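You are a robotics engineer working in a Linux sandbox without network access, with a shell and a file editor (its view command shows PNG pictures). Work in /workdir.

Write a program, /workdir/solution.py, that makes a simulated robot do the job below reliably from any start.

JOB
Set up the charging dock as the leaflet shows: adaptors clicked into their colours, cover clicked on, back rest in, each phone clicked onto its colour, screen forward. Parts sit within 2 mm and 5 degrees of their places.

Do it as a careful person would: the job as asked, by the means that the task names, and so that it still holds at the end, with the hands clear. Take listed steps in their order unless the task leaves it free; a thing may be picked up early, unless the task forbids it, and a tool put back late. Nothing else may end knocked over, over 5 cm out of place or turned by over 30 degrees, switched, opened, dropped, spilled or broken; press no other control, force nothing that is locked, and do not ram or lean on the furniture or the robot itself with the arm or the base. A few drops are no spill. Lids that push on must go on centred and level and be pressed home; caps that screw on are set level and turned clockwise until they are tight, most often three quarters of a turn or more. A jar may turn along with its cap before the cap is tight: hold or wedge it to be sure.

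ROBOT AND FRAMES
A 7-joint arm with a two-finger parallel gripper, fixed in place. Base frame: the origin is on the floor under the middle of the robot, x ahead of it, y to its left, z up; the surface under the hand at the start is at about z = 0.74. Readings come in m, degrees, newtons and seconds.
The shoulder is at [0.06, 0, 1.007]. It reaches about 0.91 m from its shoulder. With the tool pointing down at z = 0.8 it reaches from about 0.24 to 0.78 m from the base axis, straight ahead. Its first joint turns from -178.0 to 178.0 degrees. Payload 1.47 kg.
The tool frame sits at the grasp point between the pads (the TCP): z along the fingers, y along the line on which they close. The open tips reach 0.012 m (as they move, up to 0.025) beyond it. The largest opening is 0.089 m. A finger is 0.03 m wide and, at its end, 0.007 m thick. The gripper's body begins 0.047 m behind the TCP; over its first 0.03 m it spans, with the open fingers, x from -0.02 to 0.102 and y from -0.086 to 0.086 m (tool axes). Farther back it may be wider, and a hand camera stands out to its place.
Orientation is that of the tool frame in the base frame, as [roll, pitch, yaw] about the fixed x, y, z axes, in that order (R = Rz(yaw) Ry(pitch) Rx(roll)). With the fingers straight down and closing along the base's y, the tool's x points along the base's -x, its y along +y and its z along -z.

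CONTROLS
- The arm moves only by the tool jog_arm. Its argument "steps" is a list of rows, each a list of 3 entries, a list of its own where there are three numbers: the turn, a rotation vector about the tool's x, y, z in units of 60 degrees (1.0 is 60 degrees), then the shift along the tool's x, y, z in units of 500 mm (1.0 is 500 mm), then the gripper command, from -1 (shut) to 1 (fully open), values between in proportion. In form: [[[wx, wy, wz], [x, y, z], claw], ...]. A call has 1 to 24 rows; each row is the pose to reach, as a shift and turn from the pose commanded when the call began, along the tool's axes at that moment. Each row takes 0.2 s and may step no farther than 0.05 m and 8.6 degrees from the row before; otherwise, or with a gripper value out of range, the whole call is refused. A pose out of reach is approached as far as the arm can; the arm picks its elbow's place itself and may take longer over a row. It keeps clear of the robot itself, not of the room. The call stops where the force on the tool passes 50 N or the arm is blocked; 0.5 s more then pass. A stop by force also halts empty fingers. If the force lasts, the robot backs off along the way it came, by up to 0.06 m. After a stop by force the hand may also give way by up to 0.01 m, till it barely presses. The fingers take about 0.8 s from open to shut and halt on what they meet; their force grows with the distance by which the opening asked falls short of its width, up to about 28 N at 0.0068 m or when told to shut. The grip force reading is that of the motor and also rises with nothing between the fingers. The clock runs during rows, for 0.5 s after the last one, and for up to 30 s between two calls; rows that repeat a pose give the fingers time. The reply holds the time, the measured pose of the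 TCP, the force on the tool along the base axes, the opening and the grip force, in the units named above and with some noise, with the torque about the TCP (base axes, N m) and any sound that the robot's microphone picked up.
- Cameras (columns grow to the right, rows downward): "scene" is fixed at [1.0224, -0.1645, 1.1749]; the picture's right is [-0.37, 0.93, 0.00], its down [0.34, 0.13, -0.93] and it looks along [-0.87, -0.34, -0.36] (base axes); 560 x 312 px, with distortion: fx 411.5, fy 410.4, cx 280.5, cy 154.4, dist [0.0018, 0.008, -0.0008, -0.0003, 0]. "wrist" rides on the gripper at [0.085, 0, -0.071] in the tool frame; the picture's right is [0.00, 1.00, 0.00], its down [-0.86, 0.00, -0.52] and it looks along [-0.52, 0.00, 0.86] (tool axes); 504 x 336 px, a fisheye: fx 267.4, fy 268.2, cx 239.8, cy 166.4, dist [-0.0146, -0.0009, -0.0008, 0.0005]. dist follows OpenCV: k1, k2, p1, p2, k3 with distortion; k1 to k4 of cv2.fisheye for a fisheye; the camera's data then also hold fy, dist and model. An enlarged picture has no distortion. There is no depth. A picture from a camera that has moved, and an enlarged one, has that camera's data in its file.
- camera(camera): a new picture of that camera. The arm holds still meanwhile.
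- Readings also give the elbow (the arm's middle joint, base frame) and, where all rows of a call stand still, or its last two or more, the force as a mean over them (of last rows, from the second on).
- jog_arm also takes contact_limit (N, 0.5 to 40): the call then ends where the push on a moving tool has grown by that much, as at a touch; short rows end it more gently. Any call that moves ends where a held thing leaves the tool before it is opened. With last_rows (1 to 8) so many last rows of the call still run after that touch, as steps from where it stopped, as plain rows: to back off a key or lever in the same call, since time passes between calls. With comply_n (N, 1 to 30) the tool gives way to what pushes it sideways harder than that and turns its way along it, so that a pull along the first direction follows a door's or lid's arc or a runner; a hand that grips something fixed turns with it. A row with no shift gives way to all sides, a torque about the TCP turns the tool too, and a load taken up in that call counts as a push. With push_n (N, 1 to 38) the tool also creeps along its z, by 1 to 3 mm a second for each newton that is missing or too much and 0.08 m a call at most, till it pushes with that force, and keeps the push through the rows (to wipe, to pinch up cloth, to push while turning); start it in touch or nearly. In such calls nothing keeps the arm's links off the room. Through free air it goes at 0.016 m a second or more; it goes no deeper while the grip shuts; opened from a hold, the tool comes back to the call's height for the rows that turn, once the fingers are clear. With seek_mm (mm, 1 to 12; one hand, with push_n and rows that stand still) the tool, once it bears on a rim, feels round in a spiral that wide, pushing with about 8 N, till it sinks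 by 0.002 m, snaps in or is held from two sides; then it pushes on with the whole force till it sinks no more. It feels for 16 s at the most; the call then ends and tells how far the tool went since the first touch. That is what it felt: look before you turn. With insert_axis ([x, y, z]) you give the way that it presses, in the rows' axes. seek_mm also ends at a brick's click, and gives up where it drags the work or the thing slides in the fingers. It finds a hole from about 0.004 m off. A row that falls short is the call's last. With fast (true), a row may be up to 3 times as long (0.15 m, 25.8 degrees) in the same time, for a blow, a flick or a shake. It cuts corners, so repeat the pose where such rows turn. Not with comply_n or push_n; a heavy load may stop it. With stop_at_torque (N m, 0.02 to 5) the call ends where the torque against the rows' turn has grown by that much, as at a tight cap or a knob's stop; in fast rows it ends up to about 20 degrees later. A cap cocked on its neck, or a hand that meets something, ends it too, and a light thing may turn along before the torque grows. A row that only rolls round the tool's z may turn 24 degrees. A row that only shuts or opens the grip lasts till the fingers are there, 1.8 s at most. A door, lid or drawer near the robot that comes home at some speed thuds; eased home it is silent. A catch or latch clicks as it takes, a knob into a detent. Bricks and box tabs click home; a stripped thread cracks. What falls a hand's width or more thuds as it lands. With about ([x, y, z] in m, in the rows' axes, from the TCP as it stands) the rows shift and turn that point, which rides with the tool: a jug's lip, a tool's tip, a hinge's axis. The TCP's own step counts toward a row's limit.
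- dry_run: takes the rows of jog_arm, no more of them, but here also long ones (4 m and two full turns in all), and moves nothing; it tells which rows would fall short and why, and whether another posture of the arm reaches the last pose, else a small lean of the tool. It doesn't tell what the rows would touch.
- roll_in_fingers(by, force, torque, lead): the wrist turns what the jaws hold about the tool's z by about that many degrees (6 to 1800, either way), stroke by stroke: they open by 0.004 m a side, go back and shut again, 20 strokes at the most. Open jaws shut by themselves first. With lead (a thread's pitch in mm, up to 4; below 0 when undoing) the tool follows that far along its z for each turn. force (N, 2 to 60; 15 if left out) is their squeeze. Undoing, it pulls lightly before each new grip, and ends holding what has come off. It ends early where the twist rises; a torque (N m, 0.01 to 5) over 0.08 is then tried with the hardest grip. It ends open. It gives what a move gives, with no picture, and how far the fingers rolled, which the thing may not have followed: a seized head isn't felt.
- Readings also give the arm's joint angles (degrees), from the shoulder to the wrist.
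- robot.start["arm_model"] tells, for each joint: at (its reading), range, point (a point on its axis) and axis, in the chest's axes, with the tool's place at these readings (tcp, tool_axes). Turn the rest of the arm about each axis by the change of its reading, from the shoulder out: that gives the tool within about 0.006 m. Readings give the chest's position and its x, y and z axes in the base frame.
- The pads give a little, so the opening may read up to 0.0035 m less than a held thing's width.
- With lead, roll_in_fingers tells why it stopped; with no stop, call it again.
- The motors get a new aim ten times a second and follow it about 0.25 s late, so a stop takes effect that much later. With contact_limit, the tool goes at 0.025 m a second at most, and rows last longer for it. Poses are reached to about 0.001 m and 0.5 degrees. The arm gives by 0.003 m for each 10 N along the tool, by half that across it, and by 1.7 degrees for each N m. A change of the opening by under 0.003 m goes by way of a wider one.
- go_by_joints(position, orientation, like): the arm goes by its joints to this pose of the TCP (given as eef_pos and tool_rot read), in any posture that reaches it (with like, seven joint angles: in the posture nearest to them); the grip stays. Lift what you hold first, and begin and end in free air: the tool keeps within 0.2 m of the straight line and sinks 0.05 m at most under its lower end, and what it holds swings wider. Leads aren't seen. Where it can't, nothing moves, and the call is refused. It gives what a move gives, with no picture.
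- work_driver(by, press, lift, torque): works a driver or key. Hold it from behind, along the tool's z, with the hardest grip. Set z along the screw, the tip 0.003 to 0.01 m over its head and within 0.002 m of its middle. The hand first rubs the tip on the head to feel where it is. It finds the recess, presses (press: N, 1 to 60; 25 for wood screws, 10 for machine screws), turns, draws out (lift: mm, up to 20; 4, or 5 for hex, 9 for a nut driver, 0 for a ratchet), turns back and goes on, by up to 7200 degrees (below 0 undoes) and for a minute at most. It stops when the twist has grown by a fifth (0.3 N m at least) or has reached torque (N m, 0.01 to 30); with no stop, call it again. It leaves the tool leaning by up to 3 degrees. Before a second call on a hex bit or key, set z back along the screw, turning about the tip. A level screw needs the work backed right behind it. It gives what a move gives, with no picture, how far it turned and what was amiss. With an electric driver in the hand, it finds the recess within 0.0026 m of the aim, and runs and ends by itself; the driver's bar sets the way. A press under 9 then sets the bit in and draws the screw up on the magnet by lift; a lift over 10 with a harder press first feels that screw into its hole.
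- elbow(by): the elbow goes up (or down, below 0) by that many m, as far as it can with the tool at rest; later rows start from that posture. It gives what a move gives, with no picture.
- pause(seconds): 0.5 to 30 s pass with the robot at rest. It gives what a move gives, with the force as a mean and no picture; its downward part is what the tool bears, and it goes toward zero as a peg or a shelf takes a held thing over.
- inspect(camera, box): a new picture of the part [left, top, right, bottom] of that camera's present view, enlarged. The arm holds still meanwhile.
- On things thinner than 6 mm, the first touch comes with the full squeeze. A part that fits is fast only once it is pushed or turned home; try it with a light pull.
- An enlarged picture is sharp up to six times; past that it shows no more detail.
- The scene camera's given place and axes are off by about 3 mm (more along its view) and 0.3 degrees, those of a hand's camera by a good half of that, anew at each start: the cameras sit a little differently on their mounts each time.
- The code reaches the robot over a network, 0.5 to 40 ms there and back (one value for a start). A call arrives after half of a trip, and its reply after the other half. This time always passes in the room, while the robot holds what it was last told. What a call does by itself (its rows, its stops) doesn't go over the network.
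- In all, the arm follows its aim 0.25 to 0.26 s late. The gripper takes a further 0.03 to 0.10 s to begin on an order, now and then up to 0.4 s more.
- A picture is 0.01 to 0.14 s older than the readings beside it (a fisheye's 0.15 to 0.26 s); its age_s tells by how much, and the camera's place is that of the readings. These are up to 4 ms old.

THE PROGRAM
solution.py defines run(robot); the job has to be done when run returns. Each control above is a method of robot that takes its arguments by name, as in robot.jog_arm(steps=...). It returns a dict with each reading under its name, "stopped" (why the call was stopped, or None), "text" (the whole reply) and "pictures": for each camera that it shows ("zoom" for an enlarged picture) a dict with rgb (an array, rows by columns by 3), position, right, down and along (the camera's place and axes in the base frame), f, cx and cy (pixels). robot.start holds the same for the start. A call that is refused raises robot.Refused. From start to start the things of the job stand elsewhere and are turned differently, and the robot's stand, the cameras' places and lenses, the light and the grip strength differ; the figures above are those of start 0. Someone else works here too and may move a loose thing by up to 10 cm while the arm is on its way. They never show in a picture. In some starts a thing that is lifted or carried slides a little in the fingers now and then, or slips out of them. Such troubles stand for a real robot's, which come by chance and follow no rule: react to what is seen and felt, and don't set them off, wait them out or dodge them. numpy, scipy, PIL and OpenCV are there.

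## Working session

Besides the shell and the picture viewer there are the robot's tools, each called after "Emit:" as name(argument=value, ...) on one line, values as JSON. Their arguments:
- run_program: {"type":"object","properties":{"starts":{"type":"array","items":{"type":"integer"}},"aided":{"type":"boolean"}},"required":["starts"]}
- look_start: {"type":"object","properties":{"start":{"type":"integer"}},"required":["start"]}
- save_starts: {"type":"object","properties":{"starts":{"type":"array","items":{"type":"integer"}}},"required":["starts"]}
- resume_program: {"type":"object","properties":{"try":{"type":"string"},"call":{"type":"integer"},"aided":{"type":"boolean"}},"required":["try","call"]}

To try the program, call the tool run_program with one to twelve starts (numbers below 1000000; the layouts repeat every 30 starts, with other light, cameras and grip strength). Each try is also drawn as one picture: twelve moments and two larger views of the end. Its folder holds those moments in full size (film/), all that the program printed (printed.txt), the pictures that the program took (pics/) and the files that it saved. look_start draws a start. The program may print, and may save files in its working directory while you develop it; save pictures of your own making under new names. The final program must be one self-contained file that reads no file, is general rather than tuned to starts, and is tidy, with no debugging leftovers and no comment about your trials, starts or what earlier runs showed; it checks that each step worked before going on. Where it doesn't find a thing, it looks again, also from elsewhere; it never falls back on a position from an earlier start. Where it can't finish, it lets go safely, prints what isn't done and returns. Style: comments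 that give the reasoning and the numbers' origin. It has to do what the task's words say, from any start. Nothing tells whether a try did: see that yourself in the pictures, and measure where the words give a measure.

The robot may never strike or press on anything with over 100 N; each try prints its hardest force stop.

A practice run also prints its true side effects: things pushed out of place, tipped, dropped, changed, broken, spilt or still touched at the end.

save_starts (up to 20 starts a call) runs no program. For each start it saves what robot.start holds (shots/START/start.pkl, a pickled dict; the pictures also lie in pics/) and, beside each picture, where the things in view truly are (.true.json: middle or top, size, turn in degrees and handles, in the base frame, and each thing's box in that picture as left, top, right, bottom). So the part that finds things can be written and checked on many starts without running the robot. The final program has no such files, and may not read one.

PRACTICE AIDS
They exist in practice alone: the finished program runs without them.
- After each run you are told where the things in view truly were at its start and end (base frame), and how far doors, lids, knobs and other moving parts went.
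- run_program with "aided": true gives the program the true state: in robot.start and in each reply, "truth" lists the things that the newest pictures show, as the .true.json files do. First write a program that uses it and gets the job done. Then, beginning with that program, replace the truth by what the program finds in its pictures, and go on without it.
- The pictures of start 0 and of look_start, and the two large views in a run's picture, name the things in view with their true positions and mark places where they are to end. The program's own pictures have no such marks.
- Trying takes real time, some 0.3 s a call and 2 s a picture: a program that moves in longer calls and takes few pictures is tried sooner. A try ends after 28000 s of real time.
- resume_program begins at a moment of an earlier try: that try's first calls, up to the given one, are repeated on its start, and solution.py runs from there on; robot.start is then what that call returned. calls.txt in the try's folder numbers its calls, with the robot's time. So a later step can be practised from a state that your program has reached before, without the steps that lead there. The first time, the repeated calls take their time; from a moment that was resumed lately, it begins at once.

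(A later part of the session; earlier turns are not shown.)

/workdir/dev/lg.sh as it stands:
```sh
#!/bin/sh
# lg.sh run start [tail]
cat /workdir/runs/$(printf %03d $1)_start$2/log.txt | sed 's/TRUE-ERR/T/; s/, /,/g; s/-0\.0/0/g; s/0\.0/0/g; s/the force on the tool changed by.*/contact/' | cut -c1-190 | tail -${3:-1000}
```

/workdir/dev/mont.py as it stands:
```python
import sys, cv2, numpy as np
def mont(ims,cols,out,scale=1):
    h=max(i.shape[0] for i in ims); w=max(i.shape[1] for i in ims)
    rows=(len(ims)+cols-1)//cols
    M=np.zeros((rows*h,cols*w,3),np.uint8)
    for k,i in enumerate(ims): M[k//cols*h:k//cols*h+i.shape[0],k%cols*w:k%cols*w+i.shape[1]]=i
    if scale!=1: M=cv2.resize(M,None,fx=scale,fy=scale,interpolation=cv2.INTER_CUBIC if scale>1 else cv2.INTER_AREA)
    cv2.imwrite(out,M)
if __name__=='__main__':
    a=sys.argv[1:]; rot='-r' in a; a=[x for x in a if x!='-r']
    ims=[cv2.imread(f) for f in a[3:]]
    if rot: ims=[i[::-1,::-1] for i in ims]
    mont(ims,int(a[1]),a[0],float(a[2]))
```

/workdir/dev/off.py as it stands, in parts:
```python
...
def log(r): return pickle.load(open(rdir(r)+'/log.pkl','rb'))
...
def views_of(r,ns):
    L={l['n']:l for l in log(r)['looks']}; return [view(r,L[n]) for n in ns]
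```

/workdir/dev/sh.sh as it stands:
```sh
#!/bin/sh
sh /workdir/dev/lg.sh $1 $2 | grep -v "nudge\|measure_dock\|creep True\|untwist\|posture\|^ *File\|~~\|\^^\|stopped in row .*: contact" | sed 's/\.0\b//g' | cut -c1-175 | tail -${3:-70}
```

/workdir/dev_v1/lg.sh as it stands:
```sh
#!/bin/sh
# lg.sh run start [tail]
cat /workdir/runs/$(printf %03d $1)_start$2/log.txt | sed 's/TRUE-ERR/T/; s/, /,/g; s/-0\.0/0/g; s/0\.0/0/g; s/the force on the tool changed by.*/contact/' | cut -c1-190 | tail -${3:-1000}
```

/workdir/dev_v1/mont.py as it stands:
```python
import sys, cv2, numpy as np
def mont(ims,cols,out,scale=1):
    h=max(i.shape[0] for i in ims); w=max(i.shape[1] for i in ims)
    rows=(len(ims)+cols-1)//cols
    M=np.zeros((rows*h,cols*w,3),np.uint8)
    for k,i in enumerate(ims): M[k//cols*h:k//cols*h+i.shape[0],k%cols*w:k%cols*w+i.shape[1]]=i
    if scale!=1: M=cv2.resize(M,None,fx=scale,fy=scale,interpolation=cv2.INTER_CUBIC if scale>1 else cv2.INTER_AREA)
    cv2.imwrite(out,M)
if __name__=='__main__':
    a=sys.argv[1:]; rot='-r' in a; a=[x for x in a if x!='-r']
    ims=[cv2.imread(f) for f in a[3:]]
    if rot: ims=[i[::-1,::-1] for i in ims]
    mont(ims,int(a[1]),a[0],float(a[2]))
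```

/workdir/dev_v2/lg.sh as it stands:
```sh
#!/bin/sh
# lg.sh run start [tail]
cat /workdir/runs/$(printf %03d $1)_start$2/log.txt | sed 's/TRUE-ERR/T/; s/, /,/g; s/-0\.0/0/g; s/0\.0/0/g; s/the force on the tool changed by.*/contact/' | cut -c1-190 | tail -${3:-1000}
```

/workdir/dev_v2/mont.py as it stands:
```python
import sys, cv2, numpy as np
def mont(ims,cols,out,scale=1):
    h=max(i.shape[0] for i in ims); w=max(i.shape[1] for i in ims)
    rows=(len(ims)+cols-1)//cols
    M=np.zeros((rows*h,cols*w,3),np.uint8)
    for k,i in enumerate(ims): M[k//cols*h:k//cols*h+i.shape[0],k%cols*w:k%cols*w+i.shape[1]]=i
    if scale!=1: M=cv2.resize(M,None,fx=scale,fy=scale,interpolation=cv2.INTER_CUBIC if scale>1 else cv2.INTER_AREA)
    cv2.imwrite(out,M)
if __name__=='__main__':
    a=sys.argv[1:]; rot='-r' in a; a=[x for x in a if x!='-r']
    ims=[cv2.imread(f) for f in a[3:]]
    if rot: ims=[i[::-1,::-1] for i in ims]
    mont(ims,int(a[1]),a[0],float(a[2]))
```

Emit:
run_program(starts=[5,11,3,12], aided=true)

```text
start 5: the program ran to its end; ended at 464 s after 362 calls; force stops 0; side effects: none; picture: runs/036_start5/film.png
truly, at the start (base frame, m): white back rest middle [0.696, 0.05, 0.784], turned -90.0 degrees; red adaptor middle [0.648, 0.265, 0.766], turned -90.0 degrees; green adaptor middle [0.528, 0.265, 0.766], turned -90.0 degrees; blue adaptor middle [0.588, 0.265, 0.766], turned -90.0 degrees; dark dock cover middle [0.588, 0.348, 0.755], turned -167.0 degrees; red cased phone middle [0.666, -0.219, 0.812], turned -90.0 degrees; green cased phone middle [0.51, -0.145, 0.812], turned -90.0 degrees; blue cased phone middle [0.588, -0.182, 0.812], turned -90.0 degrees; white charging dock middle [0.598, 0.05, 0.76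], turned -90.0 degrees; grey work board middle [0.588, 0.05, 0.755], turned -90.0 degrees
truly, at the end (base frame, m): white back rest middle [0.696, 0.05, 0.784], turned -90.0 degrees; red adaptor middle [0.598, 0.128, 0.776], turned -90.0 degrees; green adaptor middle [0.598, 0.051, 0.776], turned -90.0 degrees; blue adaptor middle [0.598, -0.028, 0.777], turned -90.0 degrees; dark dock cover middle [0.533, 0.03, 0.766], turned -90.0 degrees; red cased phone middle [0.666, -0.219, 0.812], turned -90.0 degrees; green cased phone middle [0.51, -0.145, 0.812], turned -90.0 degrees; blue cased phone middle [0.588, -0.182, 0.812], turned -90.0 degrees; white charging dock middle [0.598, 0.05, 0.76], turned -90.0 degrees; grey work board middle [0.588, 0.05, 0.755], turned -90.0 degrees; dock leaflet middle [0.853, 0.096, 0.873], turned -93.0 degrees
dark cover, attempt 7: it can be neither gripped nor pushed
dark cover, attempt 8: it can be neither gripped nor pushed
dark cover, attempt 9: it can be neither gripped nor pushed
dark cover, attempt 10: it can be neither gripped nor pushed
dark cover, attempt 11: it can be neither gripped nor pushed
dark cover, attempt 12: it can be neither gripped nor pushed
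dark cover, attempt 13: it can be neither gripped nor pushed
dark cover, attempt 14: it can be neither gripped nor pushed
dark cover, attempt 15: it can be neither gripped nor pushed
Gave up. dark cover: no success in 15 attempts
Not fitted: dark cover, white back rest, blue phone, green phone, red phone
calls 362 real 699

start 11: the program ran to its end; ended at 1390 s after 1220 calls; force stops 0; side effects: none; picture: runs/036_start11/film.png
truly, at the start (base frame, m): white back rest middle [0.696, 0.3, 0.784], turned -90.0 degrees; red adaptor middle [0.648, 0.515, 0.766], turned -90.0 degrees; green adaptor middle [0.528, 0.515, 0.766], turned -90.0 degrees; blue adaptor middle [0.588, 0.515, 0.766], turned -90.0 degrees; dark dock cover middle [0.365, 0.375, 0.747], turned -105.0 degrees; red cased phone middle [0.666, 0.031, 0.812], turned -90.0 degrees; green cased phone middle [0.51, 0.105, 0.812], turned -90.0 degrees; blue cased phone middle [0.588, 0.068, 0.812], turned -90.0 degrees; white charging dock middle [0.598, 0.3, 0.76], turned -90.0 degrees; grey work board middle [0.588, 0.3, 0.755], turned -90.0 degrees
truly, at the end (base frame, m): white back rest middle [0.696, 0.3, 0.784], turned -90.0 degrees; red adaptor middle [0.598, 0.379, 0.777], turned -90.0 degrees; green adaptor middle [0.598, 0.301, 0.776], turned -90.0 degrees; blue adaptor middle [0.598, 0.222, 0.776], turned 90.0 degrees; dark dock cover middle [0.503, 0.28, 0.755], turned -90.0 degrees; red cased phone middle [0.666, 0.031, 0.812], turned -90.0 degrees; green cased phone middle [0.51, 0.105, 0.812], turned -90.0 degrees; blue cased phone middle [0.588, 0.068, 0.812], turned -90.0 degrees; white charging dock middle [0.598, 0.3, 0.76], turned -90.0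 degrees; grey work board middle [0.588, 0.3, 0.755], turned -90.0 degrees; dock leaflet middle [0.872, 0.199, 0.873], turned -91.0 degrees
dark cover, attempt 7: it is not to be seen
dark cover, attempt 8: it is not to be seen
dark cover, attempt 9: it is not to be seen
dark cover, attempt 10: it is not to be seen
dark cover, attempt 11: it is not to be seen
dark cover, attempt 12: it is not to be seen
dark cover, attempt 13: it is not to be seen
dark cover, attempt 14: it is not to be seen
dark cover, attempt 15: it is not to be seen
Gave up. dark cover: no success in 15 attempts
Not fitted: dark cover, white back rest, blue phone, green phone, red phone
calls 1220 real 1729

start 3: the program ran to its end; ended at 1230 s after 939 calls; force stops 0; side effects: none; picture: runs/036_start3/film.png
truly, at the start (base frame, m): white back rest middle [0.696, 0.15, 0.784], turned -90.0 degrees; red adaptor middle [0.648, 0.365, 0.766], turned -90.0 degrees; green adaptor middle [0.528, 0.365, 0.766], turned -90.0 degrees; blue adaptor middle [0.588, 0.365, 0.766], turned -90.0 degrees; dark dock cover middle [0.415, 0.087, 0.753], turned 149.0 degrees; red cased phone middle [0.666, -0.119, 0.812], turned -90.0 degrees; green cased phone middle [0.51, -0.045, 0.812], turned -90.0 degrees; blue cased phone middle [0.588, -0.082, 0.812], turned -90.0 degrees
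truly, at the end (base frame, m): white back rest middle [0.609, 0.15, 0.81], turned -90.0 degrees; red adaptor middle [0.599, 0.228, 0.776], turned 91.0 degrees; dark dock cover middle [0.597, 0.15, 0.779], turned -90.0 degrees; red cased phone middle [0.479, 0.151, 0.809], turned -160.0 degrees; green cased phone middle [0.599, 0.15, 0.847], turned -90.0 degrees; blue cased phone middle [0.599, 0.072, 0.847], turned -90.0 degrees; white charging dock middle [0.599, 0.15, 0.76], turned -90.0 degrees; grey work board middle [0.589, 0.15, 0.755], turned -90.0 degrees; dock leaflet middle [0.851, 0.085, 0.873], turned -90.0 degrees
red phone, attempt 8: it did not go home
red phone, attempt 9: it did not go home
red phone, attempt 10: it did not go home
slide red phone [-0.0, -0.0, -3.6, 0.0, 0.0, 0.0] TRUE-ERR [0.4, -0.1, -0.5] tilt 180 vs 0
red phone, attempt 11: it did not go home
red phone, attempt 12: it did not go home
red phone, attempt 13: it did not go home
red phone, attempt 14: it did not go home
red phone, attempt 15: it did not go home
Gave up. red phone: no success in 15 attempts
Not fitted: red phone
calls 939 real 2259

start 12: the program ran to its end; ended at 616 s after 461 calls; force stops 0; side effects: none; picture: runs/036_start12/film.png
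truly, at the start (base frame, m): white back rest middle [0.746, 0.2, 0.784], turned -90.0 degrees; red adaptor middle [0.698, 0.415, 0.766], turned -90.0 degrees; green adaptor middle [0.578, 0.415, 0.766], turned -90.0 degrees; blue adaptor middle [0.638, 0.415, 0.766], turned -90.0 degrees; dark dock cover middle [0.474, 0.24, 0.753], turned 145.0 degrees; red cased phone middle [0.716, -0.069, 0.812], turned -90.0 degrees; green cased phone middle [0.56, 0.005, 0.812], turned -90.0 degrees; blue cased phone middle [0.638, -0.032, 0.812], turned -90.0 degrees
truly, at the end (base frame, m): white back rest middle [0.658, 0.2, 0.81], turned -90.0 degrees; red adaptor middle [0.648, 0.279, 0.776], turned -90.0 degrees; green adaptor middle [0.648, 0.201, 0.777], turned -90.0 degrees; blue adaptor middle [0.648, 0.123, 0.776], turned -90.0 degrees; dark dock cover middle [0.646, 0.2, 0.779], turned -90.0 degrees; red cased phone middle [0.716, -0.069, 0.812], turned -90.0 degrees; green cased phone middle [0.56, 0.005, 0.812], turned -90.0 degrees; blue cased phone middle [0.528, 0.145, 0.753], turned -178.0 degrees; white charging dock middle [0.648, 0.2, 0.76], turned -90.0 degrees; grey work board middle [0.638, 0.2, 0.755], turned -90.0 degrees; dock leaflet middle [0.896, 0.195, 0.873], turned -93.0 degrees
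blue phone, attempt 7: there is no free way
blue phone, attempt 8: there is no free way
blue phone, attempt 9: there is no free way
blue phone, attempt 10: there is no free way
blue phone, attempt 11: there is no free way
blue phone, attempt 12: there is no free way
blue phone, attempt 13: there is no free way
blue phone, attempt 14: there is no free way
blue phone, attempt 15: there is no free way
Gave up. blue phone: no success in 15 attempts
Not fitted: blue phone, green phone, red phone
calls 461 real 903
```

```bash
cd /workdir; sh dev/sh.sh 36 5 400 | grep -v "^  \[" | head -48
```

```text
[18] calibrated [1.45,0.37,2.04,0.11,09,-0.37] T [-0.3,-0.2,-0.3,0,0,0.2] tilt 0
[46] screens [(-0.29,1),(-0.39,0),(05,0)]
[46] PICK red adaptor [-214.6,50.4,-3,0.1,0,-0.2] tips [0,0,-5] w 8 24 polar [645,24,789,-66,0,0]
DROP red adaptor (-60,-62,30) (10,0,0) call 64
   now at [-33.9,-66.8,-19.7,0,0,120.8] 90
red adaptor,attempt 1: dropped
[87] LOCATED red adaptor views [71,76,81,87] [-31.1,-65.2,-19.7,51.6,91.6,91.6] shares [0.74,0.74,0.74,0.74] T [0.2,0,0] tilt 90 vs 90 1s
[87] PICK red adaptor [-31.1,-65.2,-19.7,51.6,91.6,91.6] tips [-15,-3,-3] w 32 48 polar [465,9,774,-22,0,0] goal [-55,-85,-20,53.7,89.3,89.3] [450,13,773,-15,0,0]
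[97] SETDOWN w 32.1
red adaptor,attempt 2: it first had to be set right
[126] LOCATED red adaptor views [109,114,120,126] [-55.6,-85.6,-19.7,-80.4,48.1,-48.1] shares [0.8,0.8,0.8,0.8] T [-0.3,-0.3,0] tilt 90 vs 90 1s
[126] PICK red adaptor [-55.6,-85.6,-19.7,-80.4,48.1,-48.1] tips [0,-6,-5] w 18 34 polar [466,12,780,74,0,-30] goal [-110,-85,-5,0,0,-70.7] [481,23,775,93,0,60]
[135] SETDOWN w 17.8
red adaptor,attempt 3: it first had to be set right
[175] LOCATED red adaptor views [155,164,169,175] [-109.8,-85,-4.4,0,0,111.9] shares [0.89,0.89,0.89,0.89] T [-0.4,0.1,0.3,0,0,0] tilt 0 1s
[175] PICK red adaptor [-109.8,-85,-4.4,0,0,111.9] tips [0,0,-5] w 8 24 polar [480,19,788,-3,0,0]
[189] PLACE red adaptor w 7.9
    [208] heard: snap
[213] PICK green adaptor [-215.4,-70,-3,0,0,-0.9] tips [0,0,-5] w 8 24 polar [537,30,789,-60,0,0]
[226] PLACE green adaptor w 8
    [247] heard: snap
[251] PICK blue adaptor [-214.6,-9.6,-3,0.1,0,-0.3] tips [0,0,-5] w 8 24 polar [590,27,789,-63,0,0]
[265] PLACE blue adaptor w 8.2
    [286] heard: snap
[290] PICK dark cover [-298.2,-9,-17.5,0.5,0.3,-77.1] tips [0,0,-4] w 40 56 polar [632,33,775,20,0,0]
DROP dark cover (-20,-56,25) (0,0,0) call 311
   now at [-21.8,-59.8,-4.7,0,0,-0.2] 44
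dark cover,attempt 1: dropped
[333] LOCATED dark cover views [318,323,333] [-21.7,-60.4,-5.3,43.6,0.2,-0.1] shares [0.95,0.95,0.95,0.39] T [0.2,-0.6,-0.6] tilt 44 vs 44 5s
[333] SHOVE [-21.7,-60.4,-5.3,43.6,0.2,-0.1] from [-160.7,-60.3,13.3,180,-0.1,0] by [45,0,0]
dark cover,attempt 2: there was no free grip
[361] LOCATED dark cover views [347,361] [20.2,-64.9,-5.2,36.9,0.2,-0.1] shares [0.96,0.61,0.47,0.42] T [0.1,0,0.6] tilt 37 vs 37 4s
dark cover,attempt 3: it can be neither gripped nor pushed
dark cover,attempt 4: it can be neither gripped nor pushed
dark cover,attempt 5: it can be neither gripped nor pushed
dark cover,attempt 6: it can be neither gripped nor pushed
dark cover,attempt 7: it can be neither gripped nor pushed
dark cover,attempt 8: it can be neither gripped nor pushed
dark cover,attempt 9: it can be neither gripped nor pushed
dark cover,attempt 10: it can be neither gripped nor pushed
dark cover,attempt 11: it can be neither gripped nor pushed
dark cover,attempt 12: it can be neither gripped nor pushed
dark cover,attempt 13: it can be neither gripped nor pushed
dark cover,attempt 14: it can be neither gripped nor pushed
dark cover,attempt 15: it can be neither gripped nor pushed
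Gave up. dark cover: no success in 15 attempts
Not fitted: dark cover,white back rest,blue phone,green phone,red phone
calls 362 real 699
```

```bash
cd /workdir && sh dev/sh.sh 36 11 900 | grep -v "^  \[" | head -48
```

```text
[19] calibrated [1.07,0.17,0.54,09,-0.13,05] T [-0.2,-0.1,-0.3,0,0,0.1] tilt 0
[47] screens [(-0.16,1),(-0.34,0),(02,0)]
[47] PICK red adaptor [-215.1,50,-3,0,0,-0.3] tips [-6,0,2] w 8 24 polar [777,41,793,-49,0,30]
[59] PLACE red adaptor w 7.9
    [84] heard: snap
[88] PICK green adaptor [-215.2,-70,-3,-0.1,0,-0.2] tips [0,0,-5] w 8 24 polar [696,48,789,-42,0,0]
DROP green adaptor (-165,-20,25) (8,0,20) call 105
   now at [-171.8,0.3,-19.7,0,0,19.9] 90
green adaptor,attempt 1: dropped
[129] LOCATED green adaptor views [112,117,122,129] [-173.1,3.4,-19.7,-89,-15.6,15.6] shares [0.85,0.85,0.85,0.85] T [-0.3,0.2,0] tilt 90 vs 90 1s
[129] PICK green adaptor [-173.1,3.4,-19.7,-89,-15.6,15.6] tips [7,3,-3] w 32 48 polar [713,41,773,111,0,0] goal [-110,-85,-20,-54.3,-88.7,88.7] [617,42,773,15,
[140] SETDOWN w 32.3
green adaptor,attempt 2: it first had to be set right
[171] LOCATED green adaptor views [154,160,165,171] [-109.5,-83.3,-19.9,80,-49,-49] shares [0.84,0.84,0.84,0.84] T [0,-0.1,-0.2] tilt 90 vs 90 2s
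[171] PICK green adaptor [-109.5,-83.3,-19.9,80,-49,-49] tips [0,9,-9] w 18 34 polar [615,43,776,106,0,52] goal [-110,-85,-5,0,0,132.1] [611,44,778,-88,0,-3
[181] SETDOWN w 18.1
    [186] stopped in row 4: the held thing left the tool; the commanded pose is now the measured one
SLIP green adaptor from [-109.5,-83.3] hand at [-109.6,-101.5,17.8] call 186
   now at [-103.9,-107.8,-19.7,0,0,-116.1] 90
green adaptor,attempt 3: the arm was stopped on its way
[214] LOCATED green adaptor views [196,202,207,214] [-101.4,-108.7,-19.7,79.9,49.2,49.2] shares [0.79,0.79,0.79,0.79] T [-0.2,0.5,0] tilt 90 vs 90 1s
[214] PICK green adaptor [-101.4,-108.7,-19.7,79.9,49.2,49.2] tips [0,-3,0] w 18 34 polar [588,43,774,-20,0,0] goal [-110,-120,-20,80.7,-47.2,-47.2] [585,44,774,105,0,0]
[224] SETDOWN w 18
green adaptor,attempt 4: it first had to be set right
[255] LOCATED green adaptor views [239,244,249,255] [-109.9,-120.2,-20,80.8,-47.2,-47.2] shares [0.84,0.84,0.84,0.84] T [0.6,0.1,-0.3] tilt 90 vs 90 1s
[255] PICK green adaptor [-109.9,-120.2,-20,80.8,-47.2,-47.2] tips [0,9,-9] w 18 34 polar [588,45,776,106,0,52] goal [-110,-120,-5,0,0,134.4] [586,47,778,-88,0,-3
[265] SETDOWN w 17.8
green adaptor,attempt 5: it first had to be set right
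[299] LOCATED green adaptor views [283,288,293,299] [-109.9,-119.8,-4.7,0,0,-45.3] shares [0.9,0.9,0.9,0.9] T [0,-0.1,0,0,0,-0.3] tilt 0 1s
[299] PICK green adaptor [-109.9,-119.8,-4.7,0,0,-45.3] tips [0,0,-5] w 8 24 polar [585,44,787,0,0,0]
[312] PLACE green adaptor w 8.1
    [335] heard: snap
[339] PICK blue adaptor [-215.2,-10,-3,0.1,0,-0.5] tips [-2,0,-2] w 8 24 polar [736,44,791,-45,0,10]
[351] PLACE blue adaptor w 8.1
    [353] stopped in row 9: the held thing left the tool; the commanded pose is now the measured one
SLIP blue adaptor from [-214.7,-9.3] hand at [-156.2,-70.4,39.4] call 353
   now at [-170.8,-34.7,-14.7,0,0,-1.1] 90
blue adaptor,attempt 1: the arm was stopped on its way
[380] LOCATED blue adaptor views [362,368,373,380] [-168.5,-34.9,-15.1,-0.3,90,0.3] shares [0.9,0.9,0.9,0.9] T [-0.7,-0.2,-0.4] tilt 90 vs 90 1s
[380] PICK blue adaptor [-168.5,-34.9,-15.1,-0.3,90,0.3] tips [-1,0,-5] w 8 24 polar [682,42,779,132,0,-30] goal [-110,-85,-5,0,0,42.1] [611,44,775,92,0,60]
[391] SETDOWN w 8.2
    [397] stopped in row 2: the held thing left the tool; the commanded pose is now the measured one
SLIP blue adaptor from [-168.5,-34.9] hand at [-110.7,-85.1,39.4] call 397
   now at [-111.9,-88.8,-4.7,0,0,42.9] 0
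blue adaptor,attempt 2: the arm was stopped on its way
[426] LOCATED blue adaptor views [408,413,418,426] [-112.2,-88.5,-4.9,0,0,-137.5] shares [0.91,0.91,0.91,0.91] T [-0.1,0.5,-0.2,0,0,179.6] tilt 0 1s
[426] PICK blue adaptor [-112.2,-88.5,-4.9,0,0,-137.5] tips [0,0,-5] w 8 24 polar [610,43,787,90,0,0]
[437] PLACE blue adaptor w 8.3
```

```bash
cd /workdir && sh dev/sh.sh 36 11 900 | grep -v "^  \[" | sed -n 49,64p; echo; sh dev/sh.sh 36 3 900 | grep -v "^  \[" | sed -n '/PICK blue adaptor/,$p' | head -62; echo;  sh dev/sh.sh 36 12 900 | grep -v "^  \[" | sed -n '/PICK dark/,$p' | head -24
```

```text
    [460] heard: snap
[465] PICK dark cover [-75.1,-233.1,-24.1,0,-0.2,-15.2] tips [0,0,-4] w 40 56 polar [483,51,768,-24,0,0]
DROP dark cover (20,-50,30) (0,0,0) call 484
   now at [20.1,-94.9,-16.7,0,0,-0.1] 180
dark cover,attempt 1: dropped
dark cover,attempt 2: it is not to be seen
dark cover,attempt 3: it is not to be seen
dark cover,attempt 4: it is not to be seen
dark cover,attempt 5: it is not to be seen
dark cover,attempt 6: it is not to be seen
dark cover,attempt 7: it is not to be seen
dark cover,attempt 8: it is not to be seen
dark cover,attempt 9: it is not to be seen
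dark cover,attempt 10: it is not to be seen
dark cover,attempt 11: it is not to be seen
dark cover,attempt 12: it is not to be seen

[164] PICK blue adaptor [-215.1,-10.2,-3,0,0,-1.9] tips [0,0,-5] w 8 24 polar [642,35,789,-53,0,0]
DROP blue adaptor (35,0,40) (10,0,0) call 183
   now at [35.1,-19.9,3.8,0,0,0] 90
blue adaptor,attempt 1: dropped
[206] LOCATED blue adaptor views [190,195,200,206] [34.7,-22.5,4.3,90,-0.3,-0.3] shares [0.69,0.69,0.69,0.69] T [-0.4,0.4,0.4] tilt 90 vs 90 2s
[206] PICK blue adaptor [34.7,-22.5,4.3,90,-0.3,-0.3] tips [0,-3,0] w 18 34 polar [528,13,799,13,0,0] goal [0,-85,-20,70.8,-66.8,-66.8] [477,18,774,105,0,0]
[215] SETDOWN w 18.2
blue adaptor,attempt 2: it first had to be set right
[246] LOCATED blue adaptor views [230,235,240,246] [0.3,-85.1,-19.9,-67.5,-72,72] shares [0.85,0.85,0.85,0.85] T [0.2,-0.1,0.3] tilt 90 vs 90 1s
[246] PICK blue adaptor [0.3,-85.1,-19.9,-67.5,-72,72] tips [0,-9,-9] w 18 34 polar [480,20,777,106,0,52] goal [0,-85,-5,0,0,-71.7] [478,21,778,-87,0,-38]
[255] SETDOWN w 18.1
blue adaptor,attempt 3: it first had to be set right
[287] LOCATED blue adaptor views [271,276,281,287] [1.3,-83.8,-4.5,0,0,108.1] shares [0.87,0.87,0.87,0.87] T [0,-0.2,0.6,0,0,0.1] tilt 0 1s
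[287] PICK blue adaptor [1.3,-83.8,-4.5,0,0,108.1] tips [0,0,-5] w 8 24 polar [478,18,788,0,0,0]
[298] PLACE blue adaptor w 7.8
    [317] heard: snap
[322] PICK dark cover [63.4,-183.3,-19.5,-0.1,4,-121.7] tips [0,0,-4] w 40 56 polar [364,14,773,45,3,2]
[337] PLACE dark cover w 40
[357] PICK white back rest [0.2,98,12,0.1,0,-0.1] tips [-32,0,-4] w 4 20 polar [662,16,805,-74,0,0]
[371] PLACE white back rest w 4.4
[397] PICK blue phone [232.1,-9.7,40,0.5,0,0.6] tips [0,0,19] w 10.6 26.6 polar [534,-9,856,-99,0,0]
[409] PLACE blue phone w 10.4
[430] PICK green phone [194.7,-88.1,40,-0.1,0,-0.4] tips [0,0,19] w 10.6 26.6 polar [452,-6,856,-95,0,0]
[444] PLACE green phone w 11.2
    [463] heard: snap
[468] PICK red phone [269,67.7,40,0,0,0.1] tips [0,0,19] w 10.6 26.6 polar [617,-11,856,-101,0,0]
DROP red phone (150,-170,70) (8,0,0) call 489
   now at [54.1,-187.9,-27.2,0,0,-93] 90
red phone,attempt 1: dropped
[517] LOCATED red phone views [497,502,509,517] [54.6,-188.2,-26.6,70.9,66.8,66.8] shares [0.85,0.85,0.84,0.84] T [0.5,-0.3,0.6] tilt 90 vs 90 2s
[517] PICK red phone [54.6,-188.2,-26.6,70.9,66.8,66.8] tips [0,4,-12] w 59.2 75.2 polar [363,16,768,-71,0,30] goal [0,-120,37,0,0,109.8] [445,23,808,-87,0,-60]
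[533] SETDOWN w 58.7
    [534] stopped in row 7: the held thing left the tool; the commanded pose is now the measured one
SLIP red phone from [54.6,-188.2] hand at [55.1,-188.5,54.1] call 534
   now at [58.1,-182.9,-27.2,0,0,-89] 90
red phone,attempt 2: the arm was stopped on its way
[563] LOCATED red phone views [544,549,556,563] [58.5,-183.1,-26.2,68.8,70,70] shares [0.68,0.68,0.68,0.68] T [0.3,-0.2,1] tilt 90 vs 90 2s
[563] PICK red phone [58.5,-183.1,-26.2,68.8,70,70] tips [0,8,-10] w 59.2 75.2 polar [366,14,773,-77,0,30] goal [0,-120,37,0,0,109.8] [445,23,810,-87,0,-60]
[574] SETDOWN w 58.6
red phone,attempt 3: it first had to be set right
[607] LOCATED red phone views [590,595,601,607] [0,-119.6,37.3,0,0,109.8] shares [0.93,0.93,0.93,0.93] T [-0.2,0.3,0.4] tilt 180 vs 0 1s
[607] PICK red phone [0,-119.6,37.3,0,0,109.8] tips [0,0,19] w 10.6 26.6 polar [445,20,854,0,0,0]
[621] PLACE red phone w 10.1
red phone,attempt 4: it did not go home
[643] PLACE red phone w 10.1
red phone,attempt 5: it did not go home
[668] PLACE red phone w 10.1
red phone,attempt 6: it did not go home
[693] PLACE red phone w 10.1
red phone,attempt 7: it did not go home
[716] PLACE red phone w 10.1
slide red phone [0,0,-9.5,0,0,0] T [0.4,-0.2,0.4] tilt 180 vs 0
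red phone,attempt 8: it did not go home
[743] PLACE red phone w 10.1
red phone,attempt 9: it did not go home
[770] PLACE red phone w 10.1
red phone,attempt 10: it did not go home
[793] PLACE red phone w 10.1
slide red phone [0,0,-3.6,0,0,0] T [0.4,-0.1,-0.5] tilt 180 vs 0
red phone,attempt 11: it did not go home
[820] PLACE red phone w 10.1
red phone,attempt 12: it did not go home

[193] PICK dark cover [-39.7,-174.3,-18.5,1.4,3.5,-125.5] tips [0,0,-4] w 40 56 polar [477,30,775,65,2,2]
DROP dark cover (0,-10,45) (0,0,20) call 213
   now at [2.9,-19.9,16.9,0,0,37.9] 39
dark cover,attempt 1: dropped
[236] LOCATED dark cover views [220,225,236] [3.2,-19.5,18.1,37.3,12.7,36.5] shares [0.95,0.95,0.45,0.37] T [0.3,0.4,1.2] tilt 39 vs 39 6s
[236] SHOVE [3.2,-19.5,18.1,37.3,12.7,36.5] from [120.2,61.4,27.8,-58.5,170.2,0] by [-36,-28,0]
dark cover,attempt 2: there was no free grip
[268] LOCATED dark cover views [251,256,262,268] [-20.9,-48.6,7.9,17.2,-4.7,38.8] shares [0.83,0.83,0.3,0.23] T [0.2,0.3,1] tilt 18 vs 18 9s
[268] PICK dark cover [-20.9,-48.6,7.9,17.2,-4.7,38.8] tips [0,0,-4] w 40 56 polar [577,22,800,-107,-14,-10]
[283] PLACE dark cover w 40.1
    [300] heard: snap
[306] PICK white back rest [0,97.9,12,0.1,-0.1,0] tips [32,0,-4] w 4 20 polar [706,14,807,104,0,0]
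[321] PLACE white back rest w 4.1
[345] PICK blue phone [232.1,-10.8,40,0,0,0.3] tips [0,0,19] w 10.6 26.6 polar [579,-3,857,-94,0,0]
DROP blue phone (100,-100,80) (-8,0,0) call 364
   now at [99.8,-49.1,5.9,0,0,-0.1] 65
blue phone,attempt 1: dropped
[388] LOCATED blue phone views [372,377,382,388] [99.9,-49.2,6.4,114.9,0.7,0.3] shares [0.86,0.86,0.86,0.86] T [0,0,0.5] tilt 65 vs 115 1s
[388] PICK blue phone [99.9,-49.2,6.4,114.9,0.7,0.3] tips [0,0,-13] w 59.2 75.2 polar [554,10,806,10,0,15] goal [55,-120,-18.7,70.2,-67.8,-67.8] [486,15,776,103,0,-10]
[401] SETDOWN w 59.3
blue phone,attempt 2: it first had to be set right
[435] LOCATED blue phone views [417,422,428,435] [54.5,-119.6,-18.9,-70.4,67.5,-67.5] shares [0.86,0.86,0.86,0.86] T [-0.1,0.4,1.2] tilt 90 vs 90 2s
[435] PICK blue phone [54.5,-119.6,-18.9,-70.4,67.5,-67.5] tips [0,-4,-12] w 59.2 75.2 polar [491,17,776,105,0,-30] goal [55,-120,37,0,0,-73] [490,20,808,93,0,60]
blue phone,attempt 3: there is no free way
```

```bash
cd /workdir && for d in runs/0[2-3]*; do [ -f $d/log.txt ] || continue; n=$(grep -c "PLACE\|SETDOWN" $d/log.txt); s=$(grep -h "^SLIP\|^slide\|left the tool" $d/log.txt | sed 's/TRUE.*//; s/from.*//; s/.*left the tool.*/OUT/; s/\.0\b//g; s/, /,/g' | tr '\n' ';' | cut -c1-200); echo "$d carries $n $s"; done
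```

```text
runs/020_start10 carries 8 
runs/020_start13 carries 8 
runs/020_start25 carries 5 
runs/020_start4 carries 8 
runs/020_start6 carries 2 
runs/020_start7 carries 2 OUT;SLIP green adaptor hand at [18.6,-47.6,41.8,-0.1,0.2,-0.1] t 94.5;
runs/020_start8 carries 8 
runs/020_start9 carries 8 
runs/028_start1 carries 9 OUT;SLIP blue adaptor hand at [58.3,-79.1,46.8,0.5,0.2,-0.5] call 190;
runs/028_start10 carries 8 
runs/028_start11 carries 3 OUT;SLIP blue adaptor hand at [109.7,-90,45.9,-0.1,-0.3,-0.2] call 143;
runs/028_start12 carries 8 
runs/028_start25 carries 8 
runs/028_start5 carries 8 
runs/028_start6 carries 4 OUT;SLIP dark cover hand at [11.8,-25,54.1,0.2,0.1,0] call 174;
runs/028_start7 carries 8 
runs/030_start2 carries 9 
runs/031_start3 carries 0 OUT;SLIP red adaptor ;
runs/032_start3 carries 3 OUT;SLIP red adaptor ;
runs/033_start3 carries 0 
runs/034_start5 carries 0 
runs/035_start5 carries 0 
runs/036_start11 carries 9 OUT;SLIP green adaptor ;OUT;SLIP blue adaptor ;OUT;SLIP blue adaptor ;
runs/036_start12 carries 7 OUT;SLIP red adaptor ;
runs/036_start3 carries 25 OUT;SLIP red adaptor ;OUT;SLIP red phone ;slide red phone [0,-0,-9.5,0,0,0] ;slide red phone [-0,-0,-3.6,0,0,0] ;
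runs/036_start5 carries 5 
```

```bash
cd /workdir && cat > dev/t5.py <<'E'
exec(open('/workdir/dev/off.py').read())
ims=[]
for r,ns in (('36s3',[497,502,509,517,590,595,601,607]),('36s12',[372,377,382,388,417,422,428,435])):
    for v in views_of(r,ns): ims.append(cv2.resize(v.rgb[...,::-1].astype(np.uint8),(400,400),interpolation=cv2.INTER_AREA))
L=[l['n'] for l in log('36s11')['looks'] if l['n']>484][:4]
for v in views_of('36s11',L): ims.append(cv2.resize(v.rgb[:,84:420,::-1].astype(np.uint8),(400,400)))
cv2.imwrite('dev/a.png',np.vstack([np.hstack(ims[i:i+4]) for i in range(0,20,4)]))
E
python3 dev/t5.py
```

```text
(no output)
```

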